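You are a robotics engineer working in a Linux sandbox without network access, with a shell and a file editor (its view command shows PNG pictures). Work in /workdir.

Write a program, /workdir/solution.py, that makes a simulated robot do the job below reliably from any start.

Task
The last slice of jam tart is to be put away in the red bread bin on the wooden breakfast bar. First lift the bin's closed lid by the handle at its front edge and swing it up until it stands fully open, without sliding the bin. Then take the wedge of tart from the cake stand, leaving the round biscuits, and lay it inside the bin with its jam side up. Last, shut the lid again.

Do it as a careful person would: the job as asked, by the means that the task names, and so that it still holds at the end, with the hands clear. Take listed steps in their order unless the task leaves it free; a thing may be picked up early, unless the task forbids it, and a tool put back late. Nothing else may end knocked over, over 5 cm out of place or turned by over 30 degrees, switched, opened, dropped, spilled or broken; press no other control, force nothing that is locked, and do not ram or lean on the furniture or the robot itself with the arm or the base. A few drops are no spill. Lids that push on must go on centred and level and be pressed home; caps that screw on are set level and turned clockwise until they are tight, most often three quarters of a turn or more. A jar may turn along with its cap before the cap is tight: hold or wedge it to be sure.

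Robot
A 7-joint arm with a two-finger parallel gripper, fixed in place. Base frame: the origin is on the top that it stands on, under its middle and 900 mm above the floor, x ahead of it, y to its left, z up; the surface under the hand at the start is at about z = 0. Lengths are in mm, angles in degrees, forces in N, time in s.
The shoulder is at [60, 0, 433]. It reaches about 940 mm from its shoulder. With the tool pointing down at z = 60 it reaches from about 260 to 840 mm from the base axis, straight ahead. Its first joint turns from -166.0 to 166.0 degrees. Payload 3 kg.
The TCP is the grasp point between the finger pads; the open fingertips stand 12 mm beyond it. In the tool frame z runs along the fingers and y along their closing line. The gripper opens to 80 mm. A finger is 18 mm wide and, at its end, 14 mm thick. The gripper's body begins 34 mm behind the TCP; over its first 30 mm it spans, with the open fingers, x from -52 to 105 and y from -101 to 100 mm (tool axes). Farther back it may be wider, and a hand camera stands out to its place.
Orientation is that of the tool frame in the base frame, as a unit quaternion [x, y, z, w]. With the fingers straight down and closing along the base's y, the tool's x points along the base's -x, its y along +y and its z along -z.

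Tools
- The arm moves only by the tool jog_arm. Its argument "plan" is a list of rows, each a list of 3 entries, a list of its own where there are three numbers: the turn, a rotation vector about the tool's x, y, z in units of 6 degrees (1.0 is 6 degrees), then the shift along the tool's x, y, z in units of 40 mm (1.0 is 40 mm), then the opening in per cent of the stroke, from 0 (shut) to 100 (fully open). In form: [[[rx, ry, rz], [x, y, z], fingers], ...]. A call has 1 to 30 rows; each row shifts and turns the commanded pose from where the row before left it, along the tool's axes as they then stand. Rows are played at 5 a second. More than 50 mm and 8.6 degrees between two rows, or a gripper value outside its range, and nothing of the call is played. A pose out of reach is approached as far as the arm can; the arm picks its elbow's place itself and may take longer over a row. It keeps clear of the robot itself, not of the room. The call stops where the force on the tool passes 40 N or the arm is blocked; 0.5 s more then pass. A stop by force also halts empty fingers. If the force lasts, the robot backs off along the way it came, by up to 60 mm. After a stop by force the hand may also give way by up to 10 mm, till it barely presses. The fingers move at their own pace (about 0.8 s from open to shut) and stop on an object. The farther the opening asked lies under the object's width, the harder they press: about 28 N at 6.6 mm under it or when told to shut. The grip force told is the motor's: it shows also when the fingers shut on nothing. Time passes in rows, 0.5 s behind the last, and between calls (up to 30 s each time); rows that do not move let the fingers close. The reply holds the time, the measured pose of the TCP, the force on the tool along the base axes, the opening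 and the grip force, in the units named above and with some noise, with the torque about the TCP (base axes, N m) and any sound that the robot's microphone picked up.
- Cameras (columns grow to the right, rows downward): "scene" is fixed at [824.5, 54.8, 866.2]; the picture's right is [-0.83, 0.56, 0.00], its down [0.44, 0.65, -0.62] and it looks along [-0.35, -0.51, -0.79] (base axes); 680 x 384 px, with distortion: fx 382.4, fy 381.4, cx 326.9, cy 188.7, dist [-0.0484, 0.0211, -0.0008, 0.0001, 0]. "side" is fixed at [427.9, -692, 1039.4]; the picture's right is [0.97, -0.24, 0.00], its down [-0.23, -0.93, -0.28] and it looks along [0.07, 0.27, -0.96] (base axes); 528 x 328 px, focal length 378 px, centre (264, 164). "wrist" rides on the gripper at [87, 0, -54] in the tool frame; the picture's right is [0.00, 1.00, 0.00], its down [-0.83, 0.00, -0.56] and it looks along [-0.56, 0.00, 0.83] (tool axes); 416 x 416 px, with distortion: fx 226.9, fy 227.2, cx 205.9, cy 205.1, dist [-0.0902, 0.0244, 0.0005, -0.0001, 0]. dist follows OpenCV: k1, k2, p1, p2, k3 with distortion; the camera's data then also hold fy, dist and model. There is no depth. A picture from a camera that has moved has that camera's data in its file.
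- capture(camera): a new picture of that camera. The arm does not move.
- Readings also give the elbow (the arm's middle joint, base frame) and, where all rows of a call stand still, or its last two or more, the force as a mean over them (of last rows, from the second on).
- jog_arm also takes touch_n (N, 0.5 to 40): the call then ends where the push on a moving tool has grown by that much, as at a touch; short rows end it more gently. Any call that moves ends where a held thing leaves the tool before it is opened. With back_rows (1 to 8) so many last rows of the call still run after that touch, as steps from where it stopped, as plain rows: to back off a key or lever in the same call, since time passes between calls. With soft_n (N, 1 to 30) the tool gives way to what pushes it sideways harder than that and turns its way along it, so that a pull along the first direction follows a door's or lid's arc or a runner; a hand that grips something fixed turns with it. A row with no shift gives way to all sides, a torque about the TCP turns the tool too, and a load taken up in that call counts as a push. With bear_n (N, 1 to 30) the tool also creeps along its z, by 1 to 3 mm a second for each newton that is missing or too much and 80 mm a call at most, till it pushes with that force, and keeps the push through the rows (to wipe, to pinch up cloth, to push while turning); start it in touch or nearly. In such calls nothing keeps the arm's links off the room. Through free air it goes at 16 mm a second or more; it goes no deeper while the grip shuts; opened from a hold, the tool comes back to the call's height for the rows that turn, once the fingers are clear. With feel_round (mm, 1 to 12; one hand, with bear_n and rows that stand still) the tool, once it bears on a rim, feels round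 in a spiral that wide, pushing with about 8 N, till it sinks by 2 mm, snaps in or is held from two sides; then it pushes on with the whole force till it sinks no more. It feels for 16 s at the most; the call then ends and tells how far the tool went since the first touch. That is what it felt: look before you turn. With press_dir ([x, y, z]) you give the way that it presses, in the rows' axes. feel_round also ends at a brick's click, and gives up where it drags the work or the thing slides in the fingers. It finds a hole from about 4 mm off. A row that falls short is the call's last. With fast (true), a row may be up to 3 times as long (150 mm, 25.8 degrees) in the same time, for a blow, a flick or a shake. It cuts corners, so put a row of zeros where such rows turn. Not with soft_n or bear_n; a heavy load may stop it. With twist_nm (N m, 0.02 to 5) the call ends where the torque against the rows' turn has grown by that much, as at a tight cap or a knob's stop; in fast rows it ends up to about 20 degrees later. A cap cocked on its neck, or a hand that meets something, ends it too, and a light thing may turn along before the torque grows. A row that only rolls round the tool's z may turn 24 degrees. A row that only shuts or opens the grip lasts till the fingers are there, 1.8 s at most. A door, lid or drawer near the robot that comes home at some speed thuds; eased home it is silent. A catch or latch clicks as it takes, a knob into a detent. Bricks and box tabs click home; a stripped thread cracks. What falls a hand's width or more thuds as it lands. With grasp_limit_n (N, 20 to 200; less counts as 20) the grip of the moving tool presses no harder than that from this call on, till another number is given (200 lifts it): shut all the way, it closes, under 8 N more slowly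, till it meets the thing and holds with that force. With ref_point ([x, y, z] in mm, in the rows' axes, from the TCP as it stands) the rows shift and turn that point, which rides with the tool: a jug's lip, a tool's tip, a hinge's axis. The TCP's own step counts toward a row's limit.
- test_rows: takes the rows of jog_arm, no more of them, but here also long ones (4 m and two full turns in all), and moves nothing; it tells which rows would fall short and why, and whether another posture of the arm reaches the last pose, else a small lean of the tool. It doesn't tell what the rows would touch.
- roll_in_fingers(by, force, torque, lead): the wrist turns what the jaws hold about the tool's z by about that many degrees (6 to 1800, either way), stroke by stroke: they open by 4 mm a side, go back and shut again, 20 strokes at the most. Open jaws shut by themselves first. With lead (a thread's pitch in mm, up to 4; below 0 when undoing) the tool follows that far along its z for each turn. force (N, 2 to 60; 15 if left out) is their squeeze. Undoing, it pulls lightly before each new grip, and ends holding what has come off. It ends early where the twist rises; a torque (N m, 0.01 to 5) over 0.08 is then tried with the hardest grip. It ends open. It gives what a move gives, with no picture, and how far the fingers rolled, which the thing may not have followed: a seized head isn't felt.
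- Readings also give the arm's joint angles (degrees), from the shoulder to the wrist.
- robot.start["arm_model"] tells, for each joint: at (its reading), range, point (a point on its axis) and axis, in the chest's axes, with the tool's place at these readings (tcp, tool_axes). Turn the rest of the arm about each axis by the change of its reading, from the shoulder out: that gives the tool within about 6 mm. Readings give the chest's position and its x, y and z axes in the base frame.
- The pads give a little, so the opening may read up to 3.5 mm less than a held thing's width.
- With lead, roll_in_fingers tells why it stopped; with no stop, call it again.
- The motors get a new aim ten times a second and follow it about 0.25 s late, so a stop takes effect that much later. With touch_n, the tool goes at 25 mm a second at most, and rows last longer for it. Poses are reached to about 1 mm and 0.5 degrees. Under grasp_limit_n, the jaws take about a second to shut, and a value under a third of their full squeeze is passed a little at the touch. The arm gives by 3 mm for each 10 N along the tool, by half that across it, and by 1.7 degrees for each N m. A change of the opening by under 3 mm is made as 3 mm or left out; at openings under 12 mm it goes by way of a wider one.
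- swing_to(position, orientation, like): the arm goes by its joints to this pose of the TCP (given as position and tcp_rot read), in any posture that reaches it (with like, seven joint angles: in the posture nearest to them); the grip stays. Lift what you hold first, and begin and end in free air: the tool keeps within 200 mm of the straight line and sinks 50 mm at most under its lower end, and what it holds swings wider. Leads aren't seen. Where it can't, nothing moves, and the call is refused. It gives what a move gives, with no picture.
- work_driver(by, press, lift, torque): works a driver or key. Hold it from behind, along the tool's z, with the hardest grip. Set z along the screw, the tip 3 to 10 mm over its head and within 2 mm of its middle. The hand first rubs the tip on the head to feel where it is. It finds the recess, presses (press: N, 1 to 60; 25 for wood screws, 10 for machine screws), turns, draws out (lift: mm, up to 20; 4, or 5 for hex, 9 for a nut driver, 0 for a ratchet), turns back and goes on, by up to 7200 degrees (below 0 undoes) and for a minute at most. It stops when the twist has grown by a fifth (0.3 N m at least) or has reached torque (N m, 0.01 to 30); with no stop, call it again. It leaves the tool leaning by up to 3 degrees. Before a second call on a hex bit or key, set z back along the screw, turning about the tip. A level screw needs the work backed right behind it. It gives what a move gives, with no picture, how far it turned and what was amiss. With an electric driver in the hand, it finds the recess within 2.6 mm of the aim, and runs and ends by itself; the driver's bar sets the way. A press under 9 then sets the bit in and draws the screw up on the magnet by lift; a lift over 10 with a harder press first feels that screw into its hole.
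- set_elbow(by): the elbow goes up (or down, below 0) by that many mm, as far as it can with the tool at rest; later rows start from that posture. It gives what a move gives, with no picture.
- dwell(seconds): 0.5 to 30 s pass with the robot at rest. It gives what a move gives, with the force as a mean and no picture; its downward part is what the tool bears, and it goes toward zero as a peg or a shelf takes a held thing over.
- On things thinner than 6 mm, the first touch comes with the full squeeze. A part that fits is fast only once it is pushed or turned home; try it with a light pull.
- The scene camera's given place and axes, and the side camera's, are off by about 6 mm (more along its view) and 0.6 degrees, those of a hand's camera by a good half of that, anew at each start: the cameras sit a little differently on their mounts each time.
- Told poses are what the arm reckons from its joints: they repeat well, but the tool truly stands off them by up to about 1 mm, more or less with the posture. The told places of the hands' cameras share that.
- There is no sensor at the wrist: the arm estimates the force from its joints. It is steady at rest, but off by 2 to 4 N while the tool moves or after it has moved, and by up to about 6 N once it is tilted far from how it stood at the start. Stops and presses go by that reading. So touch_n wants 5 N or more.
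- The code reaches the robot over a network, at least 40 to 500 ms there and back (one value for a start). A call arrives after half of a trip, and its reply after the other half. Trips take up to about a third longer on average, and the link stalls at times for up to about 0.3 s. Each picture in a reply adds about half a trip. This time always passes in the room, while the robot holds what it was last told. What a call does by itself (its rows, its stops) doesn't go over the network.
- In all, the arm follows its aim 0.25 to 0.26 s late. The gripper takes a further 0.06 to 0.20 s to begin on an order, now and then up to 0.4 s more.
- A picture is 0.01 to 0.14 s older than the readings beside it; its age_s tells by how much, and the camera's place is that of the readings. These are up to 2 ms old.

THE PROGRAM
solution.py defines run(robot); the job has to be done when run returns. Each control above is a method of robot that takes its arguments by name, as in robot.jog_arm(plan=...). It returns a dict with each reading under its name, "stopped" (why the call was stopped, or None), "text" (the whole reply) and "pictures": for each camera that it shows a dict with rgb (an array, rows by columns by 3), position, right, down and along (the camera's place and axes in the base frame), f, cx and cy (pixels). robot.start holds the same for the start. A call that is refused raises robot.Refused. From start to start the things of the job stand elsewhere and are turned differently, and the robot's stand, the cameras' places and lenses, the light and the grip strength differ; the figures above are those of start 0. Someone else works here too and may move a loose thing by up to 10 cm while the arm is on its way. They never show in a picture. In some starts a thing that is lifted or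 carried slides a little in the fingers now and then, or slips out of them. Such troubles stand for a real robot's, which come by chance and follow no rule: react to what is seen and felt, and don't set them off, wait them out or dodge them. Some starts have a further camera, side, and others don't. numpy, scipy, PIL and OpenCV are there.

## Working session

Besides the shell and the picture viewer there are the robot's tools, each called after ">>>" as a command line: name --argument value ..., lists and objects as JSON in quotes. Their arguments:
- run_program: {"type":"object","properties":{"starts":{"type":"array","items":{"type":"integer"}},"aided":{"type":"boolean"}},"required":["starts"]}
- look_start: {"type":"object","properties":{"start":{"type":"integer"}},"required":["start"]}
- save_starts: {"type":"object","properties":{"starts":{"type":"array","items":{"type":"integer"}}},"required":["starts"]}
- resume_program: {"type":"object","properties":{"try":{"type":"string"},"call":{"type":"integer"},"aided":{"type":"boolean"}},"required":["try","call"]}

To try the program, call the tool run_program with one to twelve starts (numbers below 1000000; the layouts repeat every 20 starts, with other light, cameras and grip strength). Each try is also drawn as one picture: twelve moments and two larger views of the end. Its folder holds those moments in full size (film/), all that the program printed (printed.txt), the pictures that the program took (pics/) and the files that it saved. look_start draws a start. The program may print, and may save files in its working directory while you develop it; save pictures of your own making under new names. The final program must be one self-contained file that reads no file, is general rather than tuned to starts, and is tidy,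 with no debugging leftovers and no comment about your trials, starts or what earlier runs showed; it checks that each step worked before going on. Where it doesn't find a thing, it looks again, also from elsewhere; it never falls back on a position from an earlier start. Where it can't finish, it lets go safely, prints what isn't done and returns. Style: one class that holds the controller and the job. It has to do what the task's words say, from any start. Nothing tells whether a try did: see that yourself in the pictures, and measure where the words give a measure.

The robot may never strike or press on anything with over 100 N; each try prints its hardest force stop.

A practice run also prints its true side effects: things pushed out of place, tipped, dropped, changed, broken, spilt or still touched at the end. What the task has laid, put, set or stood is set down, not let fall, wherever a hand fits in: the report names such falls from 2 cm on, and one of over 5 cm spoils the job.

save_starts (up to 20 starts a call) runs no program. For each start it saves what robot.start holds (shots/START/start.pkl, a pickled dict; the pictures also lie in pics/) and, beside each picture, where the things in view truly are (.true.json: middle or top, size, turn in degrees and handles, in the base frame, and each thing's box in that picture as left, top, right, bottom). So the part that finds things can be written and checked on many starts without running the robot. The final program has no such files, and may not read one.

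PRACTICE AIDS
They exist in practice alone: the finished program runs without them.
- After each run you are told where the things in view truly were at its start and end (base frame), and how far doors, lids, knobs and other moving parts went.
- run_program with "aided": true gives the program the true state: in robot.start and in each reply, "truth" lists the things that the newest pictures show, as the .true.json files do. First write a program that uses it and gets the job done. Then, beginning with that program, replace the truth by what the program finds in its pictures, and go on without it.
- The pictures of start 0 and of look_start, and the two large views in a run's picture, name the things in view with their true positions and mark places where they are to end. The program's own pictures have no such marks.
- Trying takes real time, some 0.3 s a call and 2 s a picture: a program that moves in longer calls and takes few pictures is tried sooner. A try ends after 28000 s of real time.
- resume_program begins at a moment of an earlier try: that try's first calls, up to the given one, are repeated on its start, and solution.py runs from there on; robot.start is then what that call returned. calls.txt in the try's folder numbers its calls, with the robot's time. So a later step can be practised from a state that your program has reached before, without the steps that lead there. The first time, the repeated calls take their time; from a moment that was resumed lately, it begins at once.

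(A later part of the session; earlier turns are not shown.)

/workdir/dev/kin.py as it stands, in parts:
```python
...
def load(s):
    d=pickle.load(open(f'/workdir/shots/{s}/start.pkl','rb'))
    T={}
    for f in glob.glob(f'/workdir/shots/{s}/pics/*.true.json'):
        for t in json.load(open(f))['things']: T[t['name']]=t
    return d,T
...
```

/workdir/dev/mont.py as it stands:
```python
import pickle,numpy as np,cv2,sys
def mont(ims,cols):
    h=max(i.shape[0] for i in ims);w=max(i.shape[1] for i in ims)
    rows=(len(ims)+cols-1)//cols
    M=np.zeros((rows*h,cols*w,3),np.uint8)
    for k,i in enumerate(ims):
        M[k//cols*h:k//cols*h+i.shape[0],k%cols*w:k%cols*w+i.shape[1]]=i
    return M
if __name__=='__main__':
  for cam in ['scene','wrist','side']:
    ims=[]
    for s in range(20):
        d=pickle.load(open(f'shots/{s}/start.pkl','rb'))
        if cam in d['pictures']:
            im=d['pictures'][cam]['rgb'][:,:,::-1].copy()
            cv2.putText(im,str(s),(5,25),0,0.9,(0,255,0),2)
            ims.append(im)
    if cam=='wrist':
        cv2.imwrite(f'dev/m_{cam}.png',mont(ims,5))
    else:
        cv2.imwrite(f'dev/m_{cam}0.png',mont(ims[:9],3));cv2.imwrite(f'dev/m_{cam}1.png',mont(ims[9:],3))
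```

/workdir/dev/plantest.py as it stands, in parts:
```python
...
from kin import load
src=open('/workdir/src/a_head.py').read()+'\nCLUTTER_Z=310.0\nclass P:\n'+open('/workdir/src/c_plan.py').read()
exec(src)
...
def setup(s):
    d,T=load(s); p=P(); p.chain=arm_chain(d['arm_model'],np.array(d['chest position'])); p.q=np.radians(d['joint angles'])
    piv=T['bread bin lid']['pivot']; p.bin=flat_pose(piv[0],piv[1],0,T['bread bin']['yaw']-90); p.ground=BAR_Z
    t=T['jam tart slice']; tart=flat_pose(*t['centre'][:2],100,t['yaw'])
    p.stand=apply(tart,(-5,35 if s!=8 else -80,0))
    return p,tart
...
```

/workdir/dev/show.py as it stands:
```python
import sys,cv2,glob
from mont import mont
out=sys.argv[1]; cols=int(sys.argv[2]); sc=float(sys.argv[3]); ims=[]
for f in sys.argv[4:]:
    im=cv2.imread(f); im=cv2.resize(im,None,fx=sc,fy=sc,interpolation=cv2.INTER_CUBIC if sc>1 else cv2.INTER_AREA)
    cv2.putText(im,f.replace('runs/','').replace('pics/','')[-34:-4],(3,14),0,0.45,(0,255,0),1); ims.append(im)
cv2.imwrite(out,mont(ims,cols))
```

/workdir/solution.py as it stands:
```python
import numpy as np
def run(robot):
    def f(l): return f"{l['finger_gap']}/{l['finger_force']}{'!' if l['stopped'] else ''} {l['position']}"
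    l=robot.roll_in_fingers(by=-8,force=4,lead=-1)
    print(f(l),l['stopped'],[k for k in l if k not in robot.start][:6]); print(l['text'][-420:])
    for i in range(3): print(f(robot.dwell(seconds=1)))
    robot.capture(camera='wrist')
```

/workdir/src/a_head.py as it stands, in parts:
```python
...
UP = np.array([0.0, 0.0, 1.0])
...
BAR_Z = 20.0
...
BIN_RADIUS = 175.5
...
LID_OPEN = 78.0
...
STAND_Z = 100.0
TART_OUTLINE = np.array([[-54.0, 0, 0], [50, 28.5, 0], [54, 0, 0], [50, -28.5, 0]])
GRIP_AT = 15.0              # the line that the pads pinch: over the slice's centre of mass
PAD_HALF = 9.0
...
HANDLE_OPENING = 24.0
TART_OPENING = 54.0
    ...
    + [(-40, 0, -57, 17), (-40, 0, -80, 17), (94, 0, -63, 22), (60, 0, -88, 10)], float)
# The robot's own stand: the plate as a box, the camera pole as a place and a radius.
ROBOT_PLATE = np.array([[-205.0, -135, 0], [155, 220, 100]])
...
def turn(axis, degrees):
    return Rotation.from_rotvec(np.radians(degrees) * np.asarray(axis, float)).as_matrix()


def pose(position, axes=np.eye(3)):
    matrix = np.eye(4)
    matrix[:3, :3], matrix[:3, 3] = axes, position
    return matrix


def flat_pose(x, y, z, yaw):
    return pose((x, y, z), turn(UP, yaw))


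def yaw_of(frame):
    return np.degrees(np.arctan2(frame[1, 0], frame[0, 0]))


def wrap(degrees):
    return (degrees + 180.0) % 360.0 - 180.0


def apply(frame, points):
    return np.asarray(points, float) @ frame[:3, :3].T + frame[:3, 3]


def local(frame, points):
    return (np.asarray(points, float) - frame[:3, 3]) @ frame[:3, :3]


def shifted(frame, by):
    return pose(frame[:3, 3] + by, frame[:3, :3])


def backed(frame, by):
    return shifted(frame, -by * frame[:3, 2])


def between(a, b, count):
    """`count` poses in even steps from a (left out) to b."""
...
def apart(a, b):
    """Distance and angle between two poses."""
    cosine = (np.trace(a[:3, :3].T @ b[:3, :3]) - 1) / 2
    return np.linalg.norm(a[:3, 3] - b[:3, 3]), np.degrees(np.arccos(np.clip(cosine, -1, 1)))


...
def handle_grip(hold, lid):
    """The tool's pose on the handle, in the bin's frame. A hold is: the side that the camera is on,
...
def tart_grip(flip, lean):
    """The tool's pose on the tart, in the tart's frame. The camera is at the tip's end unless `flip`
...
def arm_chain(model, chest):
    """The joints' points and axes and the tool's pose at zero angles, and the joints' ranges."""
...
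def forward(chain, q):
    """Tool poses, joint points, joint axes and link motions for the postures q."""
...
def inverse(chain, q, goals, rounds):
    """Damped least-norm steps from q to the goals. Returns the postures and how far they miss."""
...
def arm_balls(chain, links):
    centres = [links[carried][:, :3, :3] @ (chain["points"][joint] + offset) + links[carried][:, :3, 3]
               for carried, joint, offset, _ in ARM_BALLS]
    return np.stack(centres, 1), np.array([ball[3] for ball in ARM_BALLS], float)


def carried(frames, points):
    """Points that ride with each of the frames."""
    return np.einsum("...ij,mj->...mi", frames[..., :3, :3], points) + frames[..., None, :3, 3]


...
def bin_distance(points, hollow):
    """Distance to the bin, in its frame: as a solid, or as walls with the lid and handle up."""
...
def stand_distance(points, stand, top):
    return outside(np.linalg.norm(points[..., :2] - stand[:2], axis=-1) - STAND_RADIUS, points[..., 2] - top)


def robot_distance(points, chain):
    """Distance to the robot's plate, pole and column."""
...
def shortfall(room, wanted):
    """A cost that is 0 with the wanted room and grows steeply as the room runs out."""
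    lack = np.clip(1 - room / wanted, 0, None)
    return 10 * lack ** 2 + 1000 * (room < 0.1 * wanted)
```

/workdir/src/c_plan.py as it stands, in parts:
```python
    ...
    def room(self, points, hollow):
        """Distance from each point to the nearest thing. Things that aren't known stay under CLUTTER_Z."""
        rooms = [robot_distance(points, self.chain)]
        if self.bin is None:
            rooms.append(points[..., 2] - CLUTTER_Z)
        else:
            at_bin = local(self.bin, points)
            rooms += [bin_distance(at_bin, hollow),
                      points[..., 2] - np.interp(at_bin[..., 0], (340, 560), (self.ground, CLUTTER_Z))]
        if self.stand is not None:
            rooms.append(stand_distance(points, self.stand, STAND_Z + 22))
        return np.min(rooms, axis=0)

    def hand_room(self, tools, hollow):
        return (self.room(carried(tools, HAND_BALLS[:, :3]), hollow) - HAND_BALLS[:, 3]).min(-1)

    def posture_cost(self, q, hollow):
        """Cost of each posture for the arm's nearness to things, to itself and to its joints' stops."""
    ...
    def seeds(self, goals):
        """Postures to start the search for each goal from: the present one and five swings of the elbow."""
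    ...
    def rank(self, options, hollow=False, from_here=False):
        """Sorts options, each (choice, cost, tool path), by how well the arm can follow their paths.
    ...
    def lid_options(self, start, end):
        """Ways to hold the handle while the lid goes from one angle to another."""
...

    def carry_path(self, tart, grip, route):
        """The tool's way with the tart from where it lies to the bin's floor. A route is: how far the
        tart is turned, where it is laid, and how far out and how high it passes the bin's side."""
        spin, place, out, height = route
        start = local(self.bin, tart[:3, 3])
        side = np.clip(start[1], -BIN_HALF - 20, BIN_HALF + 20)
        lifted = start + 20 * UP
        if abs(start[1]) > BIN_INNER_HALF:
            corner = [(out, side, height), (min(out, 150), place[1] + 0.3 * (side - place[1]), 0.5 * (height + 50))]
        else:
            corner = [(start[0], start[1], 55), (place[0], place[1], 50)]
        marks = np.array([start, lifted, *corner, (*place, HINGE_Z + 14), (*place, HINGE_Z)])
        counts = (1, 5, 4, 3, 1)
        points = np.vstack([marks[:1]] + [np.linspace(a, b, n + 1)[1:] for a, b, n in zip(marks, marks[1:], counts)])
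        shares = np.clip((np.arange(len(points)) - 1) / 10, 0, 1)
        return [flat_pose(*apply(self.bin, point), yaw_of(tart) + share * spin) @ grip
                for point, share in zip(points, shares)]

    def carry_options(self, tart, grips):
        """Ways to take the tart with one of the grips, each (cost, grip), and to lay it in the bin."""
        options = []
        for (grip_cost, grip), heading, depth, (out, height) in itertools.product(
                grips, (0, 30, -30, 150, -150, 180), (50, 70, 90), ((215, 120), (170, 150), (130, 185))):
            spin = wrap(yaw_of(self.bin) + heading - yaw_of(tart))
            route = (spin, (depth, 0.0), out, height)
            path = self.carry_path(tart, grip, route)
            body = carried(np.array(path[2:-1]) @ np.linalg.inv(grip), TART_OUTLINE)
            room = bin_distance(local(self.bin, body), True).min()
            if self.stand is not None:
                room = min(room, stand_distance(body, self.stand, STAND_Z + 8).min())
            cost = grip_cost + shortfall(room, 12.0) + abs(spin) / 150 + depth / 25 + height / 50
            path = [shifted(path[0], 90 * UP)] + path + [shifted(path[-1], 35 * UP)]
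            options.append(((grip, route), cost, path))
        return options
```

```bash
cd /workdir && python3 - <<'EOF'
import re
s=open('src/c_plan.py').read()
s=s.replace("grips, (0, 30, -30, 150, -150, 180), (50, 70, 90), ((215, 120), (170, 150), (130, 185))):","grips, (0, 30, -30, 60, -60, 120, -120, 150, -150, 180), (45, 65, 85, 105),\n                ((215, 120), (175, 150), (135, 185))):")
s=s.replace("            if self.stand is not None:\n                room = min(room, stand_distance(body, self.stand, STAND_Z + 8).min())\n","            if self.stand is not None:\n                room = min(room, stand_distance(body, self.stand, STAND_Z + 8).min())\n            room = min(room, BIN_RADIUS - 10 - local(self.bin, body[-1])[:, 0].max())\n")
open('src/c_plan.py','w').write(s)
EOF
cat > dev/plantest2.py <<'EOF'
import sys; sys.path.insert(0,'/workdir/dev')
from plantest import *
for s in map(int,sys.argv[1:]):
    p,tart=setup(s); out=[]
    for f,l in [(1,0),(-1,0),(-1,12),(-1,22),(-1,32),(1,-12),(1,-22),(1,12),(-1,-12)]:
        r=p.rank(p.carry_options(tart,[(0,tart_grip(f,l))]),hollow=True)
        out.append(f"{p.best_cost:4.0f}({r[0][0][1][1][0]:3d},{r[0][0][1][3]})" if r else '      -      ')
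    print(f'{s:2d}',' '.join(out))
EOF
export OMP_NUM_THREADS=1; (python3 dev/plantest2.py 0 1 2 3 4 5 6 7 8 9 > /tmp/a.txt &) ; python3 dev/plantest2.py 10 11 12 13 14 15 16 17 18 19 > /tmp/b.txt; sleep 3; echo "    (1,0)         (-1,0)        (-1,12)       (-1,22)      (-1,32)        (1,-12)       (1,-22)       (1,12)        (-1,-12)"; cat /tmp/a.txt /tmp/b.txt
```

```text
    (1,0)         (-1,0)        (-1,12)       (-1,22)      (-1,32)        (1,-12)       (1,-22)       (1,12)        (-1,-12)
 0       -         17(105,185)   20(105,150)       -         19(105,120)       -             -         16(105,120)   10( 85,185)
 1       -             -         21(105,120)       -         19(105,120)       -             -         15(105,120)       -      
 2       -             -             -             -         23(105,120)       -             -             -             -      
 3       -         17(105,185)   21(105,150)       -         19(105,120)       -             -         16(105,120)   11( 85,185)
 4       -         19(105,185)   20(105,120)       -         19(105,120)       -             -         15(105,120)   10( 85,185)
 5       -         19(105,185)   20(105,120)       -         19(105,120)       -             -         15(105,120)   10( 85,185)
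 6       -         21(105,185)       -             -             -         19(105,150)       -         23(105,120)   17(105,185)
 7       -         19(105,185)   20(105,120)       -         19(105,120)       -             -         15(105,120)   10( 85,185)
 8       -         11(105,120)       -             -             -         10( 85,120)   21(105,120)   19(105,185)    7( 85,120)
 9       -         18(105,185)   20(105,120)       -         20(105,120)       -             -         17(105,185)   10( 85,185)
10       -         19(105,185)   21(105,120)       -         19(105,120)       -             -         15(105,120)   10( 85,185)
11       -         22(105,185)       -             -             -         21(105,150)       -             -         20(105,185)
12       -             -         20(105,120)       -         19(105,120)       -             -         15(105,120)       -      
13       -         19(105,185)       -             -             -         17(105,150)       -             -         12( 85,185)
14       -         20(105,185)       -             -             -             -             -             -         11( 85,185)
15       -         18(105,185)   20(105,120)       -         18(105,120)       -             -         15(105,120)   10( 85,185)
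16       -         19(105,185)   21(105,120)       -             -             -             -         16(105,120)       -      
17       -         19(105,185)   21(105,120)       -         19(105,120)       -             -         15(105,120)   14( 65,185)
18       -         20(105,185)       -             -             -         19(105,150)       -         21(105,185)   16(105,185)
19       -         19(105,185)   23(105,120)       -             -         16(105,150)       -         19(105,120)   12( 85,185)
```

```bash
cd /workdir && cat > /tmp/t.py <<'EOF'
import sys; sys.path.insert(0,'/workdir/dev')
from plantest import *
p,tart=setup(3)
for f,l,route in [(-1,22,(88,(65,0),215,120)),(1,0,(88,(105,0),215,120))]:
    g=tart_grip(f,l); print(np.round(g,2).tolist())
    path=np.array(p.carry_path(tart,g,route))
    print(p.hand_room(path,True)); print(local(p.bin,path[:,:3,3]).T)
    body = carried(path[2:-1] @ np.linalg.inv(g), TART_OUTLINE)
    print(bin_distance(local(p.bin, body), True).min(-1), stand_distance(body, p.stand, STAND_Z + 8).min(-1))
    q=p.seeds(path[:1])[0]; 
    for k in range(len(path)):
        q,m=inverse(p.chain,q,np.tile(path[k],(6,1,1)),20 if k==0 else 4)
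        if k in(0,7,14): print(k,np.degrees(q[1]),m,p.posture_cost(q,True))
EOF
python3 /tmp/t.py
```

```text
[[0.93, 0.0, 0.37, 1.66], [0.0, -1.0, 0.0, 0.0], [0.37, 0.0, -0.93, 16.0], [0.0, 0.0, 0.0, 1.0]]
[15. 35. 35. 36. 41. 20. 29. 40. 23. 35. 20. -1.  1. 14. 28.]
[[180. 180. 186. 193. 200. 207. 214. 197. 181. 165. 148. 120.  92.  63.  63.]
 [458. 458. 409. 360. 310. 261. 211. 174. 137. 100.  63.  42.  21.   0.   0.]
 [116. 136. 136. 136. 136. 136. 136. 127. 118. 110. 101.  87.  74.  60.  46.]]
[169. 129.  98.  85.  36.  -2.  -5.  35.  78. 107. 116.  88.] [ 12.  12.  12.  12.  45.  77. 116. 159. 204. 236. 263. 291.]
0 [ 38.  52. -13.  93. -20.  27. -98.] [0. 0. 0. 0. 0. 0.] [0. 0. 0. 0. 0. 0.]
7 [  58.   38.  -15.  122.  -45.    2. -106.] [0. 0. 0. 0. 0. 0.] [0. 0. 0. 0. 0. 0.]
14 [  51.   64.   10.   85.  -46.   12. -137.] [0. 0. 0. 0. 0. 0.] [0. 0. 0. 0. 0. 0.]
[[-1.0, 0.0, 0.0, 6.0], [0.0, 1.0, 0.0, 0.0], [0.0, 0.0, -1.0, 13.5], [0.0, 0.0, 0.0, 1.0]]
[26. 46. 46. 46. 46. 18. 16. 24.  9. 20.  9. 33. 36. 21. 23.]
[[179. 179. 186. 192. 198. 204. 211. 194. 177. 161. 144. 129. 114.  99.  99.]
 [463. 463. 413. 364. 314. 264. 214. 177. 139. 102.  64.  42.  21.   0.   0.]
 [114. 134. 134. 134. 134. 134. 134. 125. 116. 107.  99.  85.  71.  58.  44.]]
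[169. 129.  98.  85.  36.  -2.  -5.  35.  78. 107. 128. 128.] [ 12.  12.  12.  12.  45.  77. 116. 159. 204. 234. 257. 281.]
0 [24. 54.  0. 83. -0. 42. 58.] [0. 0. 0. 0. 0. 0.] [0. 0. 0. 0. 0. 0.]
7 [ 36.  39.  11. 114. -14.  29.  38.] [0. 0. 0. 0. 0. 0.] [0. 0. 0. 0. 0. 0.]
14 [ 49.  63.  16.  82. -23.  38.  21.] [0. 0. 0. 0. 0. 0.] [3. 3. 3. 3. 3. 3.]
```

```bash
cd /workdir && python3 - <<'EOF'
s=open('src/c_plan.py').read()
a=s.index("    def carry_path"); 
s=s[:a]+'''    def carry_path(self, tart, grip, route):
        """The tool's way with the tart from where it lies to the bin's floor. A route is: how far the
        tart is turned, how deep in the bin it is laid, and how far out and how high it passes the bin's side."""
        spin, depth, out, height = route
        start = local(self.bin, tart[:3, 3])
        lifted = start + 20 * UP
        mouth = np.array([min(out, depth + 50), 0, 56])
        if abs(start[1]) > BIN_INNER_HALF:
            side = np.sign(start[1]) * (BIN_HALF + 25)
            corners = [(out, side, max(height + min(start[2] - STAND_Z, 0) * (out > 200), 50)),
                       (0.75 * out + 30, 0.25 * side, min(1.35 * height - 90, height))]
            corners[0] = (out, side, corners[0][0]) if len(corners[0]) == 1 else corners[0]
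        else:
            corners = np.linspace((*start[:2], max(lifted[2], 56)), mouth, 3)[:2]
        marks = np.array([start, lifted, *corners, mouth, (depth, 0, HINGE_Z + 14), (depth, 0, HINGE_Z)])
        counts = (1, 5, 4, 3, 2, 1)
        points = np.vstack([marks[:1]] + [np.linspace(a, b, n + 1)[1:] for a, b, n in zip(marks, marks[1:], counts)])
        shares = np.clip((np.arange(len(points)) - 1) / 10, 0, 1)
        return [flat_pose(*point, yaw_of(tart) + share * spin) @ grip
                for point, share in zip(apply(self.bin, points), shares)]

    def carry_options(self, tart, grips):
        """Ways to take the tart with one of the grips, each (cost, grip), and to lay it in the bin."""
        options = []
        for heading, depth, (out, height) in itertools.product(
                (0, 30, -30, 60, -60, 120, -120, 150, -150, 180), (45, 65, 85, 105),
                ((245, 120), (195, 160), (145, 195))):
            route = (wrap(yaw_of(self.bin) + heading - yaw_of(tart)), depth, out, height)
            way = np.array(self.carry_path(tart, np.eye(4), route))
            body = carried(way[2:], TART_OUTLINE)
            at_bin = local(self.bin, body)
            room = min(bin_distance(at_bin, True).min(), BIN_RADIUS - 10 - at_bin[-1, :, 0].max())
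            if self.stand is not None:
                room = min(room, stand_distance(body, self.stand, STAND_Z + 8).min())
            cost = shortfall(room, 12.0) + abs(route[0]) / 150 + depth / 25 + height / 50
            for grip_cost, grip in grips if cost < 1000 else ():
                path = list(way @ grip)
                path = [shifted(path[0], 90 * UP)] + path + [shifted(path[-1], 30 * UP)]
                options.append(((grip, route), cost + grip_cost, path))
        return options
'''
s=s.replace('''            corners = [(out, side, max(height + min(start[2] - STAND_Z, 0) * (out > 200), 50)),
                       (0.75 * out + 30, 0.25 * side, min(1.35 * height - 90, height))]
            corners[0] = (out, side, corners[0][0]) if len(corners[0]) == 1 else corners[0]
''','''            corners = [(out, side, height), (0.75 * out + 30, 0.25 * side, 1.35 * height - 90)]
''')
open('src/c_plan.py','w').write(s)
s=open('dev/plantest2.py').read().replace("r[0][0][1][1][0]","r[0][0][1][1]"); open('dev/plantest2.py','w').write(s)
EOF
export OMP_NUM_THREADS=1; (python3 dev/plantest2.py 0 1 2 3 4 5 6 7 8 9 > /tmp/a.txt &) ; python3 dev/plantest2.py 10 11 12 13 14 15 16 17 18 19 > /tmp/b.txt; sleep 3; echo "    (1,0)         (-1,0)        (-1,12)       (-1,22)      (-1,32)        (1,-12)       (1,-22)       (1,12)        (-1,-12)"; cat /tmp/a.txt /tmp/b.txt
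```

```text
    (1,0)         (-1,0)        (-1,12)       (-1,22)      (-1,32)        (1,-12)       (1,-22)       (1,12)        (-1,-12)
 0   14(105,120)   11(105,120)   10(105,120)       -         13(105,120)   22(105,120)   18(105,120)    9( 85,120)    8( 85,120)
 1       -             -         10(105,120)       -         13(105,120)       -             -          9( 85,120)       -      
 2       -             -             -             -         16(105,120)       -             -             -             -      
 3   13(105,120)   11(105,120)    9(105,120)       -         13(105,120)       -         17(105,120)    8( 85,120)    8( 85,120)
 4   13(105,120)   11(105,120)    9(105,120)       -         13(105,120)       -         22(105,120)    8( 85,120)    8( 85,120)
 5   13(105,120)   11(105,120)    9(105,120)       -         13(105,120)       -             -          8( 85,120)    8( 85,120)
 6   14(105,120)   16(105,120)       -             -         21(105,120)   14(105,120)       -         10(105,120)   15(105,160)
 7   13(105,120)   11(105,120)    9(105,120)       -         13(105,120)       -             -          8( 85,120)    8( 85,120)
 8   12(105,160)   10(105,120)       -             -         13(105,120)    8( 85,120)   17(105,120)    9( 85,120)    7( 85,120)
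 9   13(105,120)   11(105,120)    9(105,120)       -         13(105,120)       -         23(105,120)    8( 85,120)    8( 85,120)
10   13(105,120)   12(105,120)   10(105,120)       -         13(105,120)       -             -          8( 85,120)    8( 85,120)
11   14(105,120)   17( 85,195)   15(105,160)       -         20(105,195)   18(105,120)   19(105,120)   19(105,160)   20(105,160)
12       -             -          9(105,120)       -         12(105,120)       -             -          9(105,120)       -      
13   14(105,120)   11(105,120)   13( 85,120)       -         21(105,195)   13( 85,120)       -          9( 85,120)   11( 85,120)
14   13(105,120)   11(105,120)    9(105,120)       -         13(105,120)       -             -          8( 85,120)    8( 85,120)
15   13(105,120)   11(105,120)    9(105,120)       -         13(105,120)       -         25(105,120)    8( 85,120)    8( 85,120)
16   14(105,120)   11(105,120)    9(105,120)       -         26(105,160)       -             -          8( 85,120)       -      
17   13(105,120)   12(105,120)   10(105,120)       -         13(105,120)       -             -          8( 85,120)   11( 65,120)
18   14(105,120)   16(105,120)   17(105,160)       -         20(105,120)   16(105,160)       -         10(105,120)   16(105,160)
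19   14(105,120)   11(105,120)   11(105,120)       -             -         13(105,120)       -          9( 85,120)   10( 85,120)
```

```bash
cd /workdir && python3 - <<'EOF'
s=open('src/c_plan.py').read()
s=s.replace("path = [shifted(path[0], 90 * UP)] + path + [shifted(path[-1], 30 * UP)]","path = [shifted(path[0], 90 * UP)] + path + self.way_out(path)")
s+='''
    @staticmethod
    def way_out(path):
        """The open hand's way back from the end of a carry, over the tart."""
        return [shifted(path[-1], 20 * UP), shifted(path[-4], 10 * UP), shifted(path[-7], 15 * UP)]

    def view_options(self, target, distance, facing=None):
        """Poses from which the hand's camera sees the target above the fingers, best along `facing`."""
        options = []
        for yaw, tilt, reach in itertools.product(range(0, 360, 30), (-20, 0, 15, 30), (1.0, 0.85, 1.2)):
            axes = turn(UP, yaw) @ turn((0, -1, 0), tilt) @ np.diag([-1.0, 1, -1])
            sight = axes @ (-0.34, 0, 0.94)
            tool = pose(target - reach * distance * sight - axes @ CAMERA_IN_TOOL, axes)
            cost = 5 * abs(reach - 1) + 4 * np.linalg.norm(sight - (-UP if facing is None else facing))
            options.append((tool, cost + shortfall(self.hand_room(tool, False), 80.0), [tool]))
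        return options

    def transit(self, goal, hollow):
        """Postures that lead to the goal posture, clear of everything, or None."""
        ends = np.array([self.q, goal])
        vias = [ends]
        for rise in (70, 150, 260):
            tools = forward(self.chain, vias[-1])[0]
            spoke = (tools[:, :3, 3] - self.chain["points"][0]) * (1, 1, 0)
            tools[:, :3, 3] += 0.25 * spoke * (480 / np.linalg.norm(spoke, axis=1, keepdims=True) - 1) * (rise > 70)
            tools[:, 2, 3] = forward(self.chain, ends)[0][:, 2, 3] + rise
            vias.append(inverse(self.chain, vias[-1], tools, 8)[0])
        best, best_cost = None, 1000.0
        for up, down in itertools.product(range(4), repeat=2):
            marks = [via[0] for via in vias[:up + 1]] + [via[1] for via in vias[down::-1]]
            q = np.vstack([np.linspace(a, b, 3 + int(np.abs(b - a).max() / 0.06)) for a, b in zip(marks, marks[1:])])
            tools = forward(self.chain, q)[0]
            tips = self.room(carried(tools, np.array([[0, -47.0, 3], [0, 47, 3]])), hollow).min(-1) - 12
            room = np.minimum(self.hand_room(tools, hollow), tips)
            off_ends = np.linalg.norm(tools[:, None, :3, 3] - tools[[0, -1], :3, 3], axis=-1).min(-1)
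            wanted = np.minimum(max(min(room[0], room[-1]), 1.0) + 0.4 * off_ends, 70.0)
            cost = (shortfall(room, wanted) + self.posture_cost(q, hollow))[1:-1].max() + 0.3 * (up + down)
            if cost < best_cost:
                best, best_cost = marks, cost
        return best
'''
open('src/c_plan.py','w').write(s)
s=open('src/a_head.py').read()
s=s.replace("# The robot's own stand","CAMERA_IN_TOOL = np.array([87.0, 0, -54])\nCLUTTER_Z = 310.0\n# The robot's own stand")
open('src/a_head.py','w').write(s)
EOF
cat > src/b_ctl.py <<'EOF'


class TartJob:
    """The robot's controller and the job."""

    def __init__(self, robot):
        self.robot = robot
        self.chain = arm_chain(robot.start["arm_model"], np.array(robot.start["chest position"]))
        self.opening = 80.0
        self.bin = None
        self.stand = None
        self.ground = BAR_Z
        self.lid = 0.0
        self.note(robot.start)

    # ------------------------------------------------------------ moving

    def note(self, reply):
        """Takes in the readings of a reply."""
        self.tool = pose(reply["position"], Rotation.from_quat(reply["tcp_rot"]).as_matrix())
        self.aim = self.tool
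        self.q = np.radians(reply["joint angles"])
        self.gap, self.squeeze = reply["finger_gap"], reply["finger_force"]
        self.force = np.array(reply.get("mean force", reply["ft_force"]), float)
        self.stopped = reply.get("stopped")

    def row(self, a, b):
        move = np.linalg.inv(a) @ b
        spin = Rotation.from_matrix(move[:3, :3]).as_rotvec(degrees=True)
        return [(spin / 6).tolist(), (move[:3, 3] / 40).tolist(), float(np.clip(self.opening / 0.8, 0, 100))]

    def glide(self, goals, step=30.0, spin=6.0, held=False, **how):
        """Moves the tool through the poses by rows of at most `step` and `spin`. False if it was stopped.
        While the hand is `held` by something, the rows go on from the last aim, not from the reading."""
        poses = [self.aim if held else self.tool]
        for goal in goals:
            distance, angle = apart(poses[-1], goal)
            poses += between(poses[-1], goal, int(np.ceil(max(distance / step, angle / spin, 1e-6))))
        for first in range(1, len(poses), 30):
            part = [self.aim if held else self.tool] + poses[first:first + 30]
            self.note(self.robot.jog_arm(plan=[self.row(a, b) for a, b in zip(part, part[1:])], **how))
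            if self.stopped:
                return False
            self.aim = part[-1]
        distance, angle = apart(self.tool, poses[-1])
        return distance < 12 and angle < 4

    def fingers(self, opening):
        """Opens or shuts the fingers with the arm at rest."""
        aim, self.opening = self.aim, opening
        self.note(self.robot.jog_arm(plan=[self.row(aim, aim)]))
        if not self.stopped:
            self.aim = aim

    def wait(self, seconds):
        aim = self.aim
        self.note(self.robot.dwell(seconds=seconds))
        self.aim = aim

    def swing(self, goal):
        """Goes by the joints to a posture. False if there is no clear way or the arm didn't get there."""
        marks = self.transit(goal, hollow=self.lid > LID_OPEN - 5)
        if marks is None:
            return False
        for a, b in zip(marks, marks[1:]):
            for q in np.linspace(a, b, 1 + int(np.ceil(np.abs(b - a).max() / np.radians(50))))[1:]:
                tool = forward(self.chain, q[None])[0][0]
                try:
                    self.note(self.robot.swing_to(position=tool[:3, 3].tolist(), like=np.degrees(q).tolist(),
                                                  orientation=Rotation.from_matrix(tool[:3, :3]).as_quat().tolist()))
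                except self.robot.Refused:
                    return False
                if self.stopped:
                    return False
        return True

    def in_reach(self, goals):
        """Asks the robot whether it can take the tool through these poses from where it is."""
        poses = [self.tool] + list(goals)
        reply = self.robot.test_rows(plan=[self.row(a, b) for a, b in zip(poses, poses[1:])])
        return "every row is in reach" in reply["text"]

    def take_up(self, options, hollow=False):
        """Goes to the start of the best option that the arm can follow to its end, and returns its choice."""
        tried = []
        for choice, postures in self.rank(options, hollow):
            if any(np.abs(postures[0] - q).max() < 0.3 for q in tried):
                continue
            tried.append(postures[0])
            path = forward(self.chain, postures)[0]
            if self.swing(postures[0]) and (len(path) == 1 or self.in_reach(path[1:])):
                return choice
            if len(tried) == 6:
                break
        return None

EOF
cat > src/e_job.py <<'EOF'

    # ------------------------------------------------------------ the job

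    def look_at_bin(self):
        middle = apply(self.bin, (70, 0, 130))
        self.fingers(80)
        self.take_up(self.view_options(middle, 420, -self.bin[:3, :3] @ (0.55, 0, 0.83)))
        self.see_bin()

    def move_lid(self, end):
        start = self.lid
        hold = self.take_up(self.lid_options(start, end))
        self.log('hold', hold)
        self.see_bin()
        self.opening = HANDLE_OPENING
        self.glide([backed(self.bin @ handle_grip(hold, start), 55)])
        self.see_bin()
        ok = self.glide([self.bin @ handle_grip(hold, start)], step=5, touch_n=12)
        self.wait(0.5)
        self.log('at handle', ok)
        self.fingers(0)
        self.wait(0.5)
        self.log('shut')
        way = np.sign(end - start)
        for lids in np.array_split(np.linspace(start, end - 2 * way, 31)[1:], 3):
            ok = self.glide([self.bin @ handle_grip(hold, lid) for lid in lids], held=True)
            self.log('arc', ok)
        ok = self.glide([self.bin @ handle_grip(hold, end + 1.5 * way)], step=0.5, held=True, touch_n=6)
        self.log('end', ok, local(self.bin, self.tool[:3, 3]))
        self.lid = end
        self.fingers(HANDLE_OPENING)
        self.glide([backed(self.tool, 20)], step=8)
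        self.glide([backed(self.tool, 70)])
        self.see_bin()

    def put_tart(self):
        self.fingers(80)
        self.take_up(self.view_options(self.stand, 330), hollow=True)
        tart = self.see_tart()
        grips = [(cost, tart_grip(flip, lean)) for cost, flip, lean in self.grips]
        grip, route = self.take_up(self.carry_options(tart, grips), hollow=True)
        self.log('grip', -np.sign(grip[0, 0]), np.degrees(np.arcsin(grip[0, 2])), route)
        self.opening = TART_OPENING
        for height in (50, 25, 0):
            tart = self.see_tart()
            self.glide([shifted(tart @ grip, height * UP)], step=5 if height < 50 else 20, **({"touch_n": 6} if height < 50 else {}))
        tart = self.see_tart()
        error = local(tart, self.tool[:3, 3]) - grip[:3, 3]
        width = 46.5 + 0.536 * (GRIP_AT - PAD_HALF + error[0] - 11.5)
        self.log('at tart', error, width)
        for squash in (2.7, 3.7):
            self.fingers(width - squash)
            trace = [(self.gap, self.squeeze)]
            for _ in range(6):
                self.wait(0.5)
                trace.append((self.gap, self.squeeze))
            print('   ', round(width - squash, 1), ' '.join(f'{a}/{b}' for a, b in trace))
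            if np.mean([b for _, b in trace[-3:]]) > 0.7:
                break
            self.fingers(self.opening + 3.3)
        path = self.carry_path(tart, np.linalg.inv(tart) @ self.tool, route)
        for part, step in ((path[1:2], 4), (path[2:7], 12), (path[7:11], 12), (path[11:-1], 10), (path[-1:], 2)):
            for _ in range(3):
                if self.glide(part, step=step, spin=3):
                    break
                self.log('carry stopped')
                part = part[int(np.argmin([apart(self.tool, goal)[0] for goal in part])):]
            self.see_tart()
            self.log('carry')
        self.fingers(TART_OPENING + 4)
        self.glide(self.way_out(path), step=12)
        self.see_tart()
        self.log('out')

    def run(self):
        self.find_bin()
        self.look_at_bin()
        self.move_lid(LID_OPEN)
        self.put_tart()
        self.move_lid(0.0)
EOF
cat > src/z_dev.py <<'EOF'


import pickle
np.set_printoptions(precision=1, suppress=True, linewidth=200)
class Dev(TartJob):
    grips = [(1, 1, 0), (0, 1, 12), (1, -1, 0), (1, -1, 12), (0.5, -1, -12), (1, 1, -12), (3, -1, 32), (3, 1, -32)]
    truth = {}
    shots = []
    def note(self, reply):
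        super().note(reply); self.text = reply.get('text', '')
        for t in reply.get('truth', []): self.truth[t['name']] = t
    def log(self, tag, *a):
        t = self.truth.get('jam tart slice'); extra = ''
        if tag in ('carry', 'out') and t: extra = f"tart {local(self.tool, t['centre'])} tilt {t['tilt']}"
        if tag in ('arc', 'end'): extra = f"lid {self.truth['bread bin lid']['now']}"
        print(tag, *[np.round(x, 1) if not isinstance(x, bool) else x for x in a], 'F', self.force, f'{self.gap}/{self.squeeze}', np.round(np.degrees(self.q)).astype(int) if tag in ('hold', 'grip', 'end', 'out') else '', self.stopped or '', extra)
    def snap(self, what):
        r = self.robot.capture(camera='wrist')
        for t in r.get('truth', []): self.truth[t['name']] = t
        self.shots.append(dict(what=what, pic=r['pictures']['wrist'], tool=self.tool, gap=self.gap, truth={k: v for k, v in self.truth.items() if k.startswith(('bread', 'jam'))}))
    def find_bin(self):
        piv = self.truth['bread bin lid']['pivot']; self.bin = flat_pose(piv[0], piv[1], 0, self.truth['bread bin']['yaw'] - 90)
        t = self.truth['jam tart slice']; tart = flat_pose(*t['centre'][:2], 100, t['yaw'])
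        if self.stand is None: self.stand = apply(tart, (-5, 35 if abs(wrap(t['yaw'] - self.truth['bread bin']['yaw'])) < 90 else -80, 0))
    def see_bin(self):
        self.snap('bin'); self.find_bin()
    def see_tart(self):
        self.snap('tart'); t = self.truth['jam tart slice']
        return flat_pose(*t['centre'][:2], t['foot_top_z'][0], t['yaw'])
    def swing(self, goal):
        ok = super().swing(goal); d = np.degrees(self.q - goal)
        if not ok or abs(d).max() > 3: print('swing', ok, d, self.stopped)
        return ok
    def in_reach(self, goals):
        poses = [self.tool] + list(goals)
        reply = self.robot.test_rows(plan=[self.row(a, b) for a, b in zip(poses, poses[1:])])
        ok = "every row is in reach" in reply["text"]
        if not ok: print('test_rows', reply['text'][:300])
        return ok

def run(robot):
    job = Dev(robot)
    try: job.run()
    finally: pickle.dump(job.shots, open('shots.pkl', 'wb'))
EOF
cat src/a_head.py src/b_ctl.py src/c_plan.py src/e_job.py src/z_dev.py > solution.py && python3 -c "import solution"
```

```text
(no output)
```

>>> run_program --starts '[3,11]' --aided true

```text
start 3: the program crashed; ended at 15 s after 12 calls; force stops 0; side effects: none; picture: runs/014_start3/film.png
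truly, at the start (base frame, mm): bread bin lid middle [371.0, 611.0, 136.0], turned to -0.0 degrees (shut 0.0, open 78.0); jam tart slice middle [706.0, 292.0, 109.0], turned -34.0 degrees; bread bin middle [409.0, 665.0, 113.0], turned -35.0 degrees; calculator key 7 middle [370.0, 162.0, 16.0], slid to -0.0 (shut 0.0, open 3.0); calculator key 4 middle [355.0, 143.0, 16.0], slid to -0.0 (shut 0.0, open 3.0); calculator key 8 middle [389.0, 148.0, 16.0], slid to -0.0 (shut 0.0, open 3.0); walnut middle [135.0, 233.0, 21.0], turned 49.0 degrees; calculator key 1 middle [340.0, 124.0, 16.0], slid to -0.0 (shut 0.0, open 3.0); calculator key 5 middle [374.0, 128.0, 16.0], slid to -0.0 (shut 0.0, open 3.0); calculator clear key middle [325.0, 104.0, 16.0], slid to -0.0 (shut 0.0, open 3.0); calculator key 9 middle [408.0, 133.0, 16.0], slid to -0.0 (shut 0.0, open 3.0); calculator key 2 middle [359.0, 109.0, 16.0], slid to -0.0 (shut 0.0, open 3.0); calculator key 6 middle [393.0, 114.0, 16.0], slid to -0.0 (shut 0.0, open 3.0); calculator middle [390.0, 129.0, 7.0], turned -38.0 degrees; walnut middle [128.0, 174.0, 20.0], turned -46.0 degrees; calculator key 0 middle [344.0, 89.0, 16.0], slid to -0.0 (shut 0.0, open 3.0)
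truly, at the end (base frame, mm): bread bin lid middle [371.0, 611.0, 136.0], turned to -0.0 degrees (shut 0.0, open 78.0); jam tart slice middle [706.0, 292.0, 109.0], turned -34.0 degrees; bread bin middle [409.0, 665.0, 113.0], turned -35.0 degrees; walnut middle [135.0, 233.0, 21.0], turned 49.0 degrees; calculator key 7 middle [370.0, 162.0, 16.0], slid to -0.0 (shut 0.0, open 3.0); walnut middle [111.0, 202.0, 21.0], turned -43.0 degrees; nut dish middle [105.0, 207.0, 14.0], turned -46.0 degrees; calculator key 8 middle [389.0, 148.0, 16.0], slid to -0.0 (shut 0.0, open 3.0); calculator key 4 middle [355.0, 143.0, 16.0], slid to -0.0 (shut 0.0, open 3.0); dipped biscuit middle [689.0, 386.0, 106.0], turned -66.0 degrees; walnut middle [128.0, 174.0, 20.0], turned -46.0 degrees; calculator key 5 middle [374.0, 128.0, 16.0], slid to -0.0 (shut 0.0, open 3.0); calculator key 9 middle [408.0, 133.0, 16.0], slid to -0.0 (shut 0.0, open 3.0); calculator key 1 middle [340.0, 124.0, 16.0], slid to -0.0 (shut 0.0, open 3.0); calculator middle [390.0, 129.0, 7.0], turned -38.0 degrees; dipped biscuit middle [720.0, 388.0, 117.0], turned -65.0 degrees
truly, parts that move: bread bin lid turns from 0 (shut) to 78 (open) degrees: -0 at the start, -0 to -0 on the way, -0 at the end; calculator key 7 slides from 0 (shut) to 3 (open) mm: -0 at the start, -0 to -0 on the way, -0 at the end; calculator key 4 slides from 0 (shut) to 3 (open) mm: -0 at the start, -0 to -0 on the way, -0 at the end; calculator key 8 slides from 0 (shut) to 3 (open) mm: -0 at the start, -0 to -0 on the way, -0 at the end; calculator key 1 slides from 0 (shut) to 3 (open) mm: -0 at the start, -0 to -0 on the way, -0 at the end; calculator key 5 slides from 0 (shut) to 3 (open) mm: -0 at the start, -0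 to -0 on the way, -0 at the end; calculator clear key slides from 0 (shut) to 3 (open) mm: -0 at the start, -0 to -0 on the way, -0 at the end; calculator key 9 slides from 0 (shut) to 3 (open) mm: -0 at the start, -0 to -0 on the way, -0 at the end
swing True [-3.   0.2  3.1 -0.2 -0.2  0.3  0.2] None
hold [ 1 54 56 12  0] F [-1.4  1.4  1.3] 79.9/0.1 [  61   22    6  133 -112   23   33]  
Traceback (most recent call last):
numpy._core._exceptions._UFuncOutputCastingError: Cannot cast ufunc 'multiply' output from dtype('float64') to dtype('bool') with casting rule 'same_kind'

During handling of the above exception, another exception occurred:

Traceback (most recent call last):
  File "solution.py", line 614, in run
    try: job.run()
         ~~~~~~~^^
  File "solution.py", line 569, in run
    self.move_lid(LID_OPEN)
    ~~~~~~~~~~~~~^^^^^^^^^^
  File "solution.py", line 511, in move_lid
    self.log('at handle', ok)
    ~~~~~~~~^^^^^^^^^^^^^^^^^
  File "solution.py", line 587, in log
    print(tag, *[np.round(x, 1) if not isinstance(x, bool) else x for x in a], 'F', self.force, f'{self.gap}/{self.squeeze}', np.round(np.degrees(self.q)).astype(int) if tag in ('hold', 'grip', 'end', 'out') else '', self.stopped or '', extra)
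                 ~~~~~~~~^^^^^^
numpy._core._exceptions._UFuncOutputCastingError: Cannot cast ufunc 'multiply' output from dtype('float64') to dtype('bool') with casting rule 'same_kind'

start 11: the program crashed; ended at 25 s after 17 calls; force stops 0; side effects: none; picture: runs/014_start11/film.png
truly, at the start (base frame, mm): bread bin lid middle [347.0, -133.0, 136.0], turned to -0.0 degrees (shut 0.0, open 78.0); jam tart slice middle [291.0, -569.0, 109.0], turned -74.0 degrees; bread bin middle [414.0, -134.0, 113.0], turned -91.0 degrees
truly, at the end (base frame, mm): bread bin lid middle [347.0, -133.0, 136.0], turned to -0.0 degrees (shut 0.0, open 78.0); jam tart slice middle [291.0, -569.0, 109.0], turned -74.0 degrees; bread bin middle [414.0, -134.0, 113.0], turned -91.0 degrees; dipped biscuit middle [338.0, -487.0, 106.0], turned -106.0 degrees; dipped biscuit middle [364.0, -506.0, 117.0], turned -105.0 degrees; cake stand middle [335.0, -548.0, 63.0], turned -86.0 degrees; chocolate chip biscuit middle [354.0, -545.0, 106.0], turned -106.0 degrees
truly, parts that move: bread bin lid turns from 0 (shut) to 78 (open) degrees: -0 at the start, -0 to -0 on the way, -0 at the end
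swing False [ 63.7 -41.9   6.4 -58.7 -77.6  49.5  48.3] the arm was blocked; the commanded pose is now the measured one
swing False [110.9 -40.2 -39.2 -59.5 -73.2  54.3  45.4] the arm was blocked (forearm on something outside); the commanded pose is now the measured one
hold [-1 49 56 24 25] F [ 1.2 -1.4 -1.5] 80.1/0.0 [-136    9   51  167   52   44  -51]  
Traceback (most recent call last):
numpy._core._exceptions._UFuncOutputCastingError: Cannot cast ufunc 'multiply' output from dtype('float64') to dtype('bool') with casting rule 'same_kind'

During handling of the above exception, another exception occurred:

Traceback (most recent call last):
  File "solution.py", line 614, in run
    try: job.run()
         ~~~~~~~^^
  File "solution.py", line 569, in run
    self.move_lid(LID_OPEN)
    ~~~~~~~~~~~~~^^^^^^^^^^
  File "solution.py", line 511, in move_lid
    self.log('at handle', ok)
    ~~~~~~~~^^^^^^^^^^^^^^^^^
  File "solution.py", line 587, in log
    print(tag, *[np.round(x, 1) if not isinstance(x, bool) else x for x in a], 'F', self.force, f'{self.gap}/{self.squeeze}', np.round(np.degrees(self.q)).astype(int) if tag in ('hold', 'grip', 'end', 'out') else '', self.stopped or '', extra)
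                 ~~~~~~~~^^^^^^
numpy._core._exceptions._UFuncOutputCastingError: Cannot cast ufunc 'multiply' output from dtype('float64') to dtype('bool') with casting rule 'same_kind'
```

```bash
cd /workdir && cut -c1-260 runs/014_start11/calls.txt | head -20; ls runs/014_start11/film
```

```text
1 0.9 s jog_arm
2 2.9 s swing_to
3 3.2 s capture
4 5.3 s swing_to
5 6.8 s swing_to
6 8.5 s swing_to
7 9.6 s swing_to
8 11.8 s swing_to
9 13.9 s swing_to
10 15.9 s swing_to
11 18.1 s swing_to
12 18.4 s test_rows
13 18.7 s capture
14 20.3 s jog_arm
15 20.6 s capture
16 23.8 s jog_arm
17 25.1 s dwell
00_0s.png
01_0s.png
02_5s.png
03_5s.png
04_12s.png
05_12s.png
06_18s.png
07_18s.png
08_24s.png
09_24s.png
10_25s.png
11_25s.png
```

View /workdir/runs/014_start11/film.png

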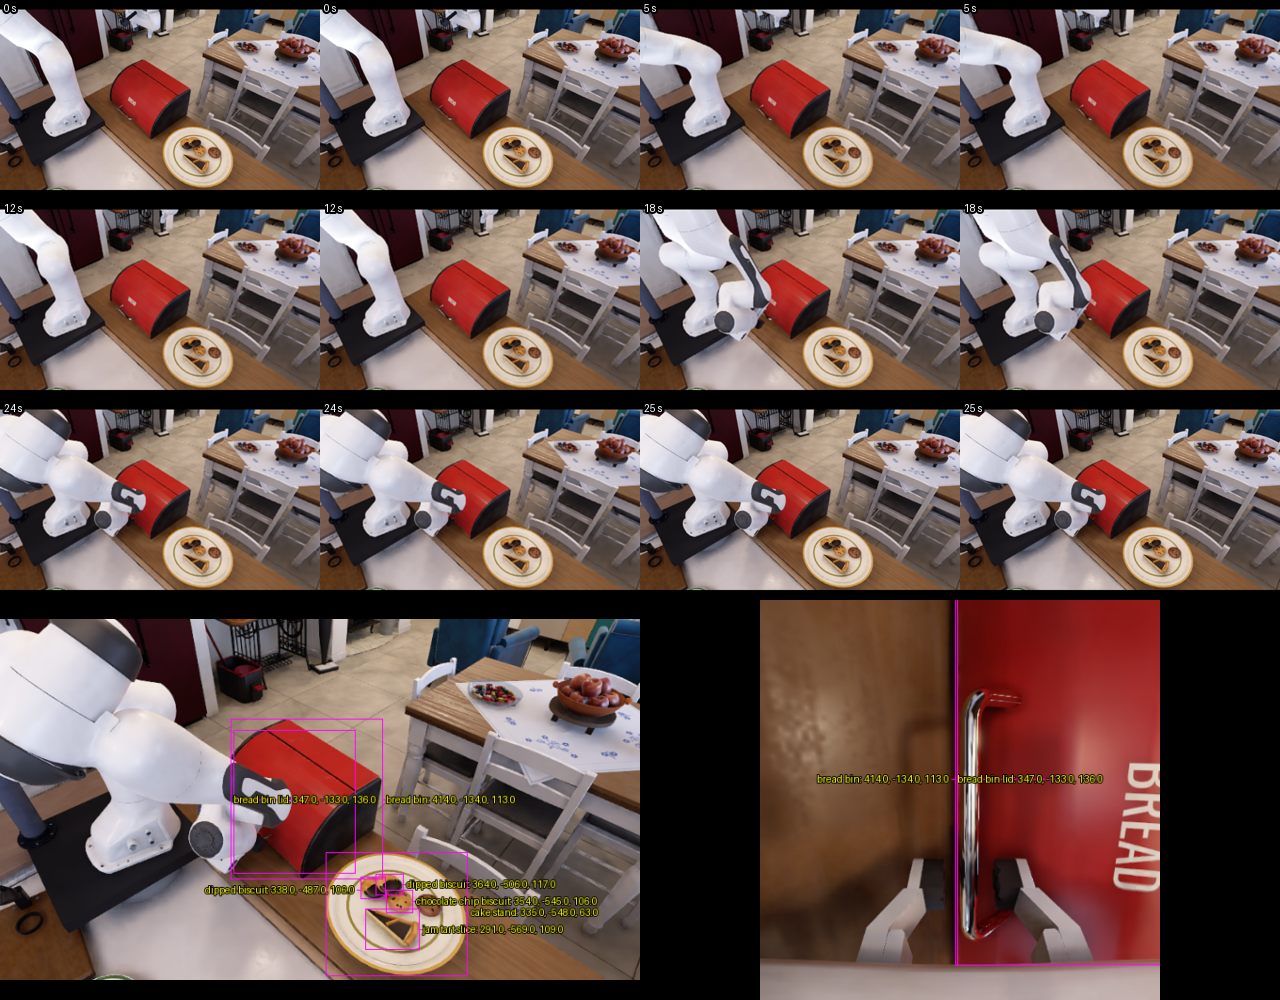

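```bash
cd /workdir && cat > /tmp/t.py <<'EOF'
import sys; sys.path.insert(0,'/workdir/dev')
from plantest import *
p,tart=setup(11)
r=p.rank(p.view_options(apply(p.bin,(70,0,130)),420,-p.bin[:3,:3]@(0.55,0,0.83))); p.q=r[0][1][0]; print(np.degrees(p.q), r[0][0][:3,3])
r=p.rank(p.lid_options(0,78)); tried=[]
for c,Q in r:
    if any(np.abs(Q[0]-q).max()<0.3 for q in tried): continue
    tried.append(Q[0]); print(c,np.degrees(Q[0]))
    if len(tried)==3: break
m=p.transit(tried[0],False); print(np.degrees(m))
for g,d in zip(tried,([63.7,-41.9,6.4,-58.7,-77.6,49.5,48.3],[110.9,-40.2,-39.2,-59.5,-73.2,54.3,45.4])):
    q=g+np.radians(d); tool,P,A,L=forward(p.chain,q[None]); c,rr=arm_balls(p.chain,L); print(np.degrees(q),tool[0,:3,3],'\n',c[0,:8].tolist() and np.round(c[0,:8]).tolist(), robot_distance(c[0],p.chain)-rr)
import json,glob
for s in range(20):
    d,T=load(s); print(s,d['pictures'].get('side',{}).get('position'),d['pictures']['scene']['position'],end='; ')
EOF
python3 /tmp/t.py; python3 dev/show.py dev/a.png 2 1 runs/014_start11/film/02_5s.png runs/014_start11/film/03_5s.png
```

```text
[ 10. -55. -29. 153. -23.  79.  -3.] [ 332. -134.  471.]
(-1, 49, 56, 24, 25) [-47.   8. -35. 166.  62.  54. -58.]
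(-1, 49, 56, 24, 25) [-94.   6.  11. 166.  57.  49. -55.]
(-1, 49, 56, 24, 25) [-136.    9.   51.  167.   52.   44.  -51.]
[[ 10. -55. -29. 153. -23.  79.  -3.]
 [ 12. -54. -25. 143. -20.  89.  -3.]
 [ 15. -43. -26. 124. -18.  95.  -6.]
 [ 19. -30. -28.  98. -14. 108. -11.]
 [-47.   8. -35. 166.  62.  54. -58.]]
[ 17. -34. -28. 107. -16. 103. -10.] [ 391. -174.  695.] 
 [[-35.0, -20.0, 750.0], [-48.0, -125.0, 720.0], [3.0, -103.0, 828.0], [74.0, -116.0, 846.0], [148.0, -89.0, 862.0], [232.0, -64.0, 881.0], [318.0, -80.0, 902.0], [307.0, -139.0, 902.0]] [137. 199. 228. 283. 324. 375. 417. 423. 449. 500. 474. 451. 432. 413.]
[ 17. -34. -28. 107. -16. 103. -10.] [ 392. -174.  695.] 
 [[-34.0, -19.0, 750.0], [-46.0, -125.0, 721.0], [5.0, -103.0, 829.0], [75.0, -116.0, 846.0], [149.0, -89.0, 862.0], [233.0, -64.0, 881.0], [319.0, -80.0, 902.0], [308.0, -139.0, 902.0]] [138. 200. 229. 284. 325. 376. 417. 423. 450. 501. 475. 452. 433. 413.]
0 [ 428. -692. 1039.] [824.  55. 866.]; 1 [ 872. -847. 1362.] [878. -89. 979.]; 2 [ -90.  644. 1064.] [677. 499. 962.]; 3 [ 685.  346. 1071.] [ 663. -257.  662.]; 4 [-526. 2095. 1088.] [ 346.  443. 1098.]; 5 [-682.  574. 1443.] [-171.  523.  898.]; 6 [ 285. -495. 1114.] [-418. -396.  788.]; 7 [ 225.  582. 1082.] [-297.  700.  664.]; 8 [ 283.  337. 1075.] [577. 843. 946.]; 9 [ 212.  261. 1047.] [-301.  519.  703.]; 10 [ 190.  540. 1181.] [-366.  713.  833.]; 11 [ -67. -473. 1369.] [ -98. -754.  816.]; 12 [ 538. -361. 1100.] [656. 178. 781.]; 13 [ 283. -344. 1088.] [ -10. -911.  896.]; 14 [ 629.  346. 1075.] [ 58. 492. 918.]; 15 [ 576.  624. 1104.] [-227.  626.  805.]; 16 [ 439. -324. 1068.] [-413. -449.  738.]; 17 [ 434.  409. 1104.] [992. -21. 737.]; 18 [ 281. -710. 1065.] [-223. -994.  720.]; 19 None [ -12. -144. 1368.]; 
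```

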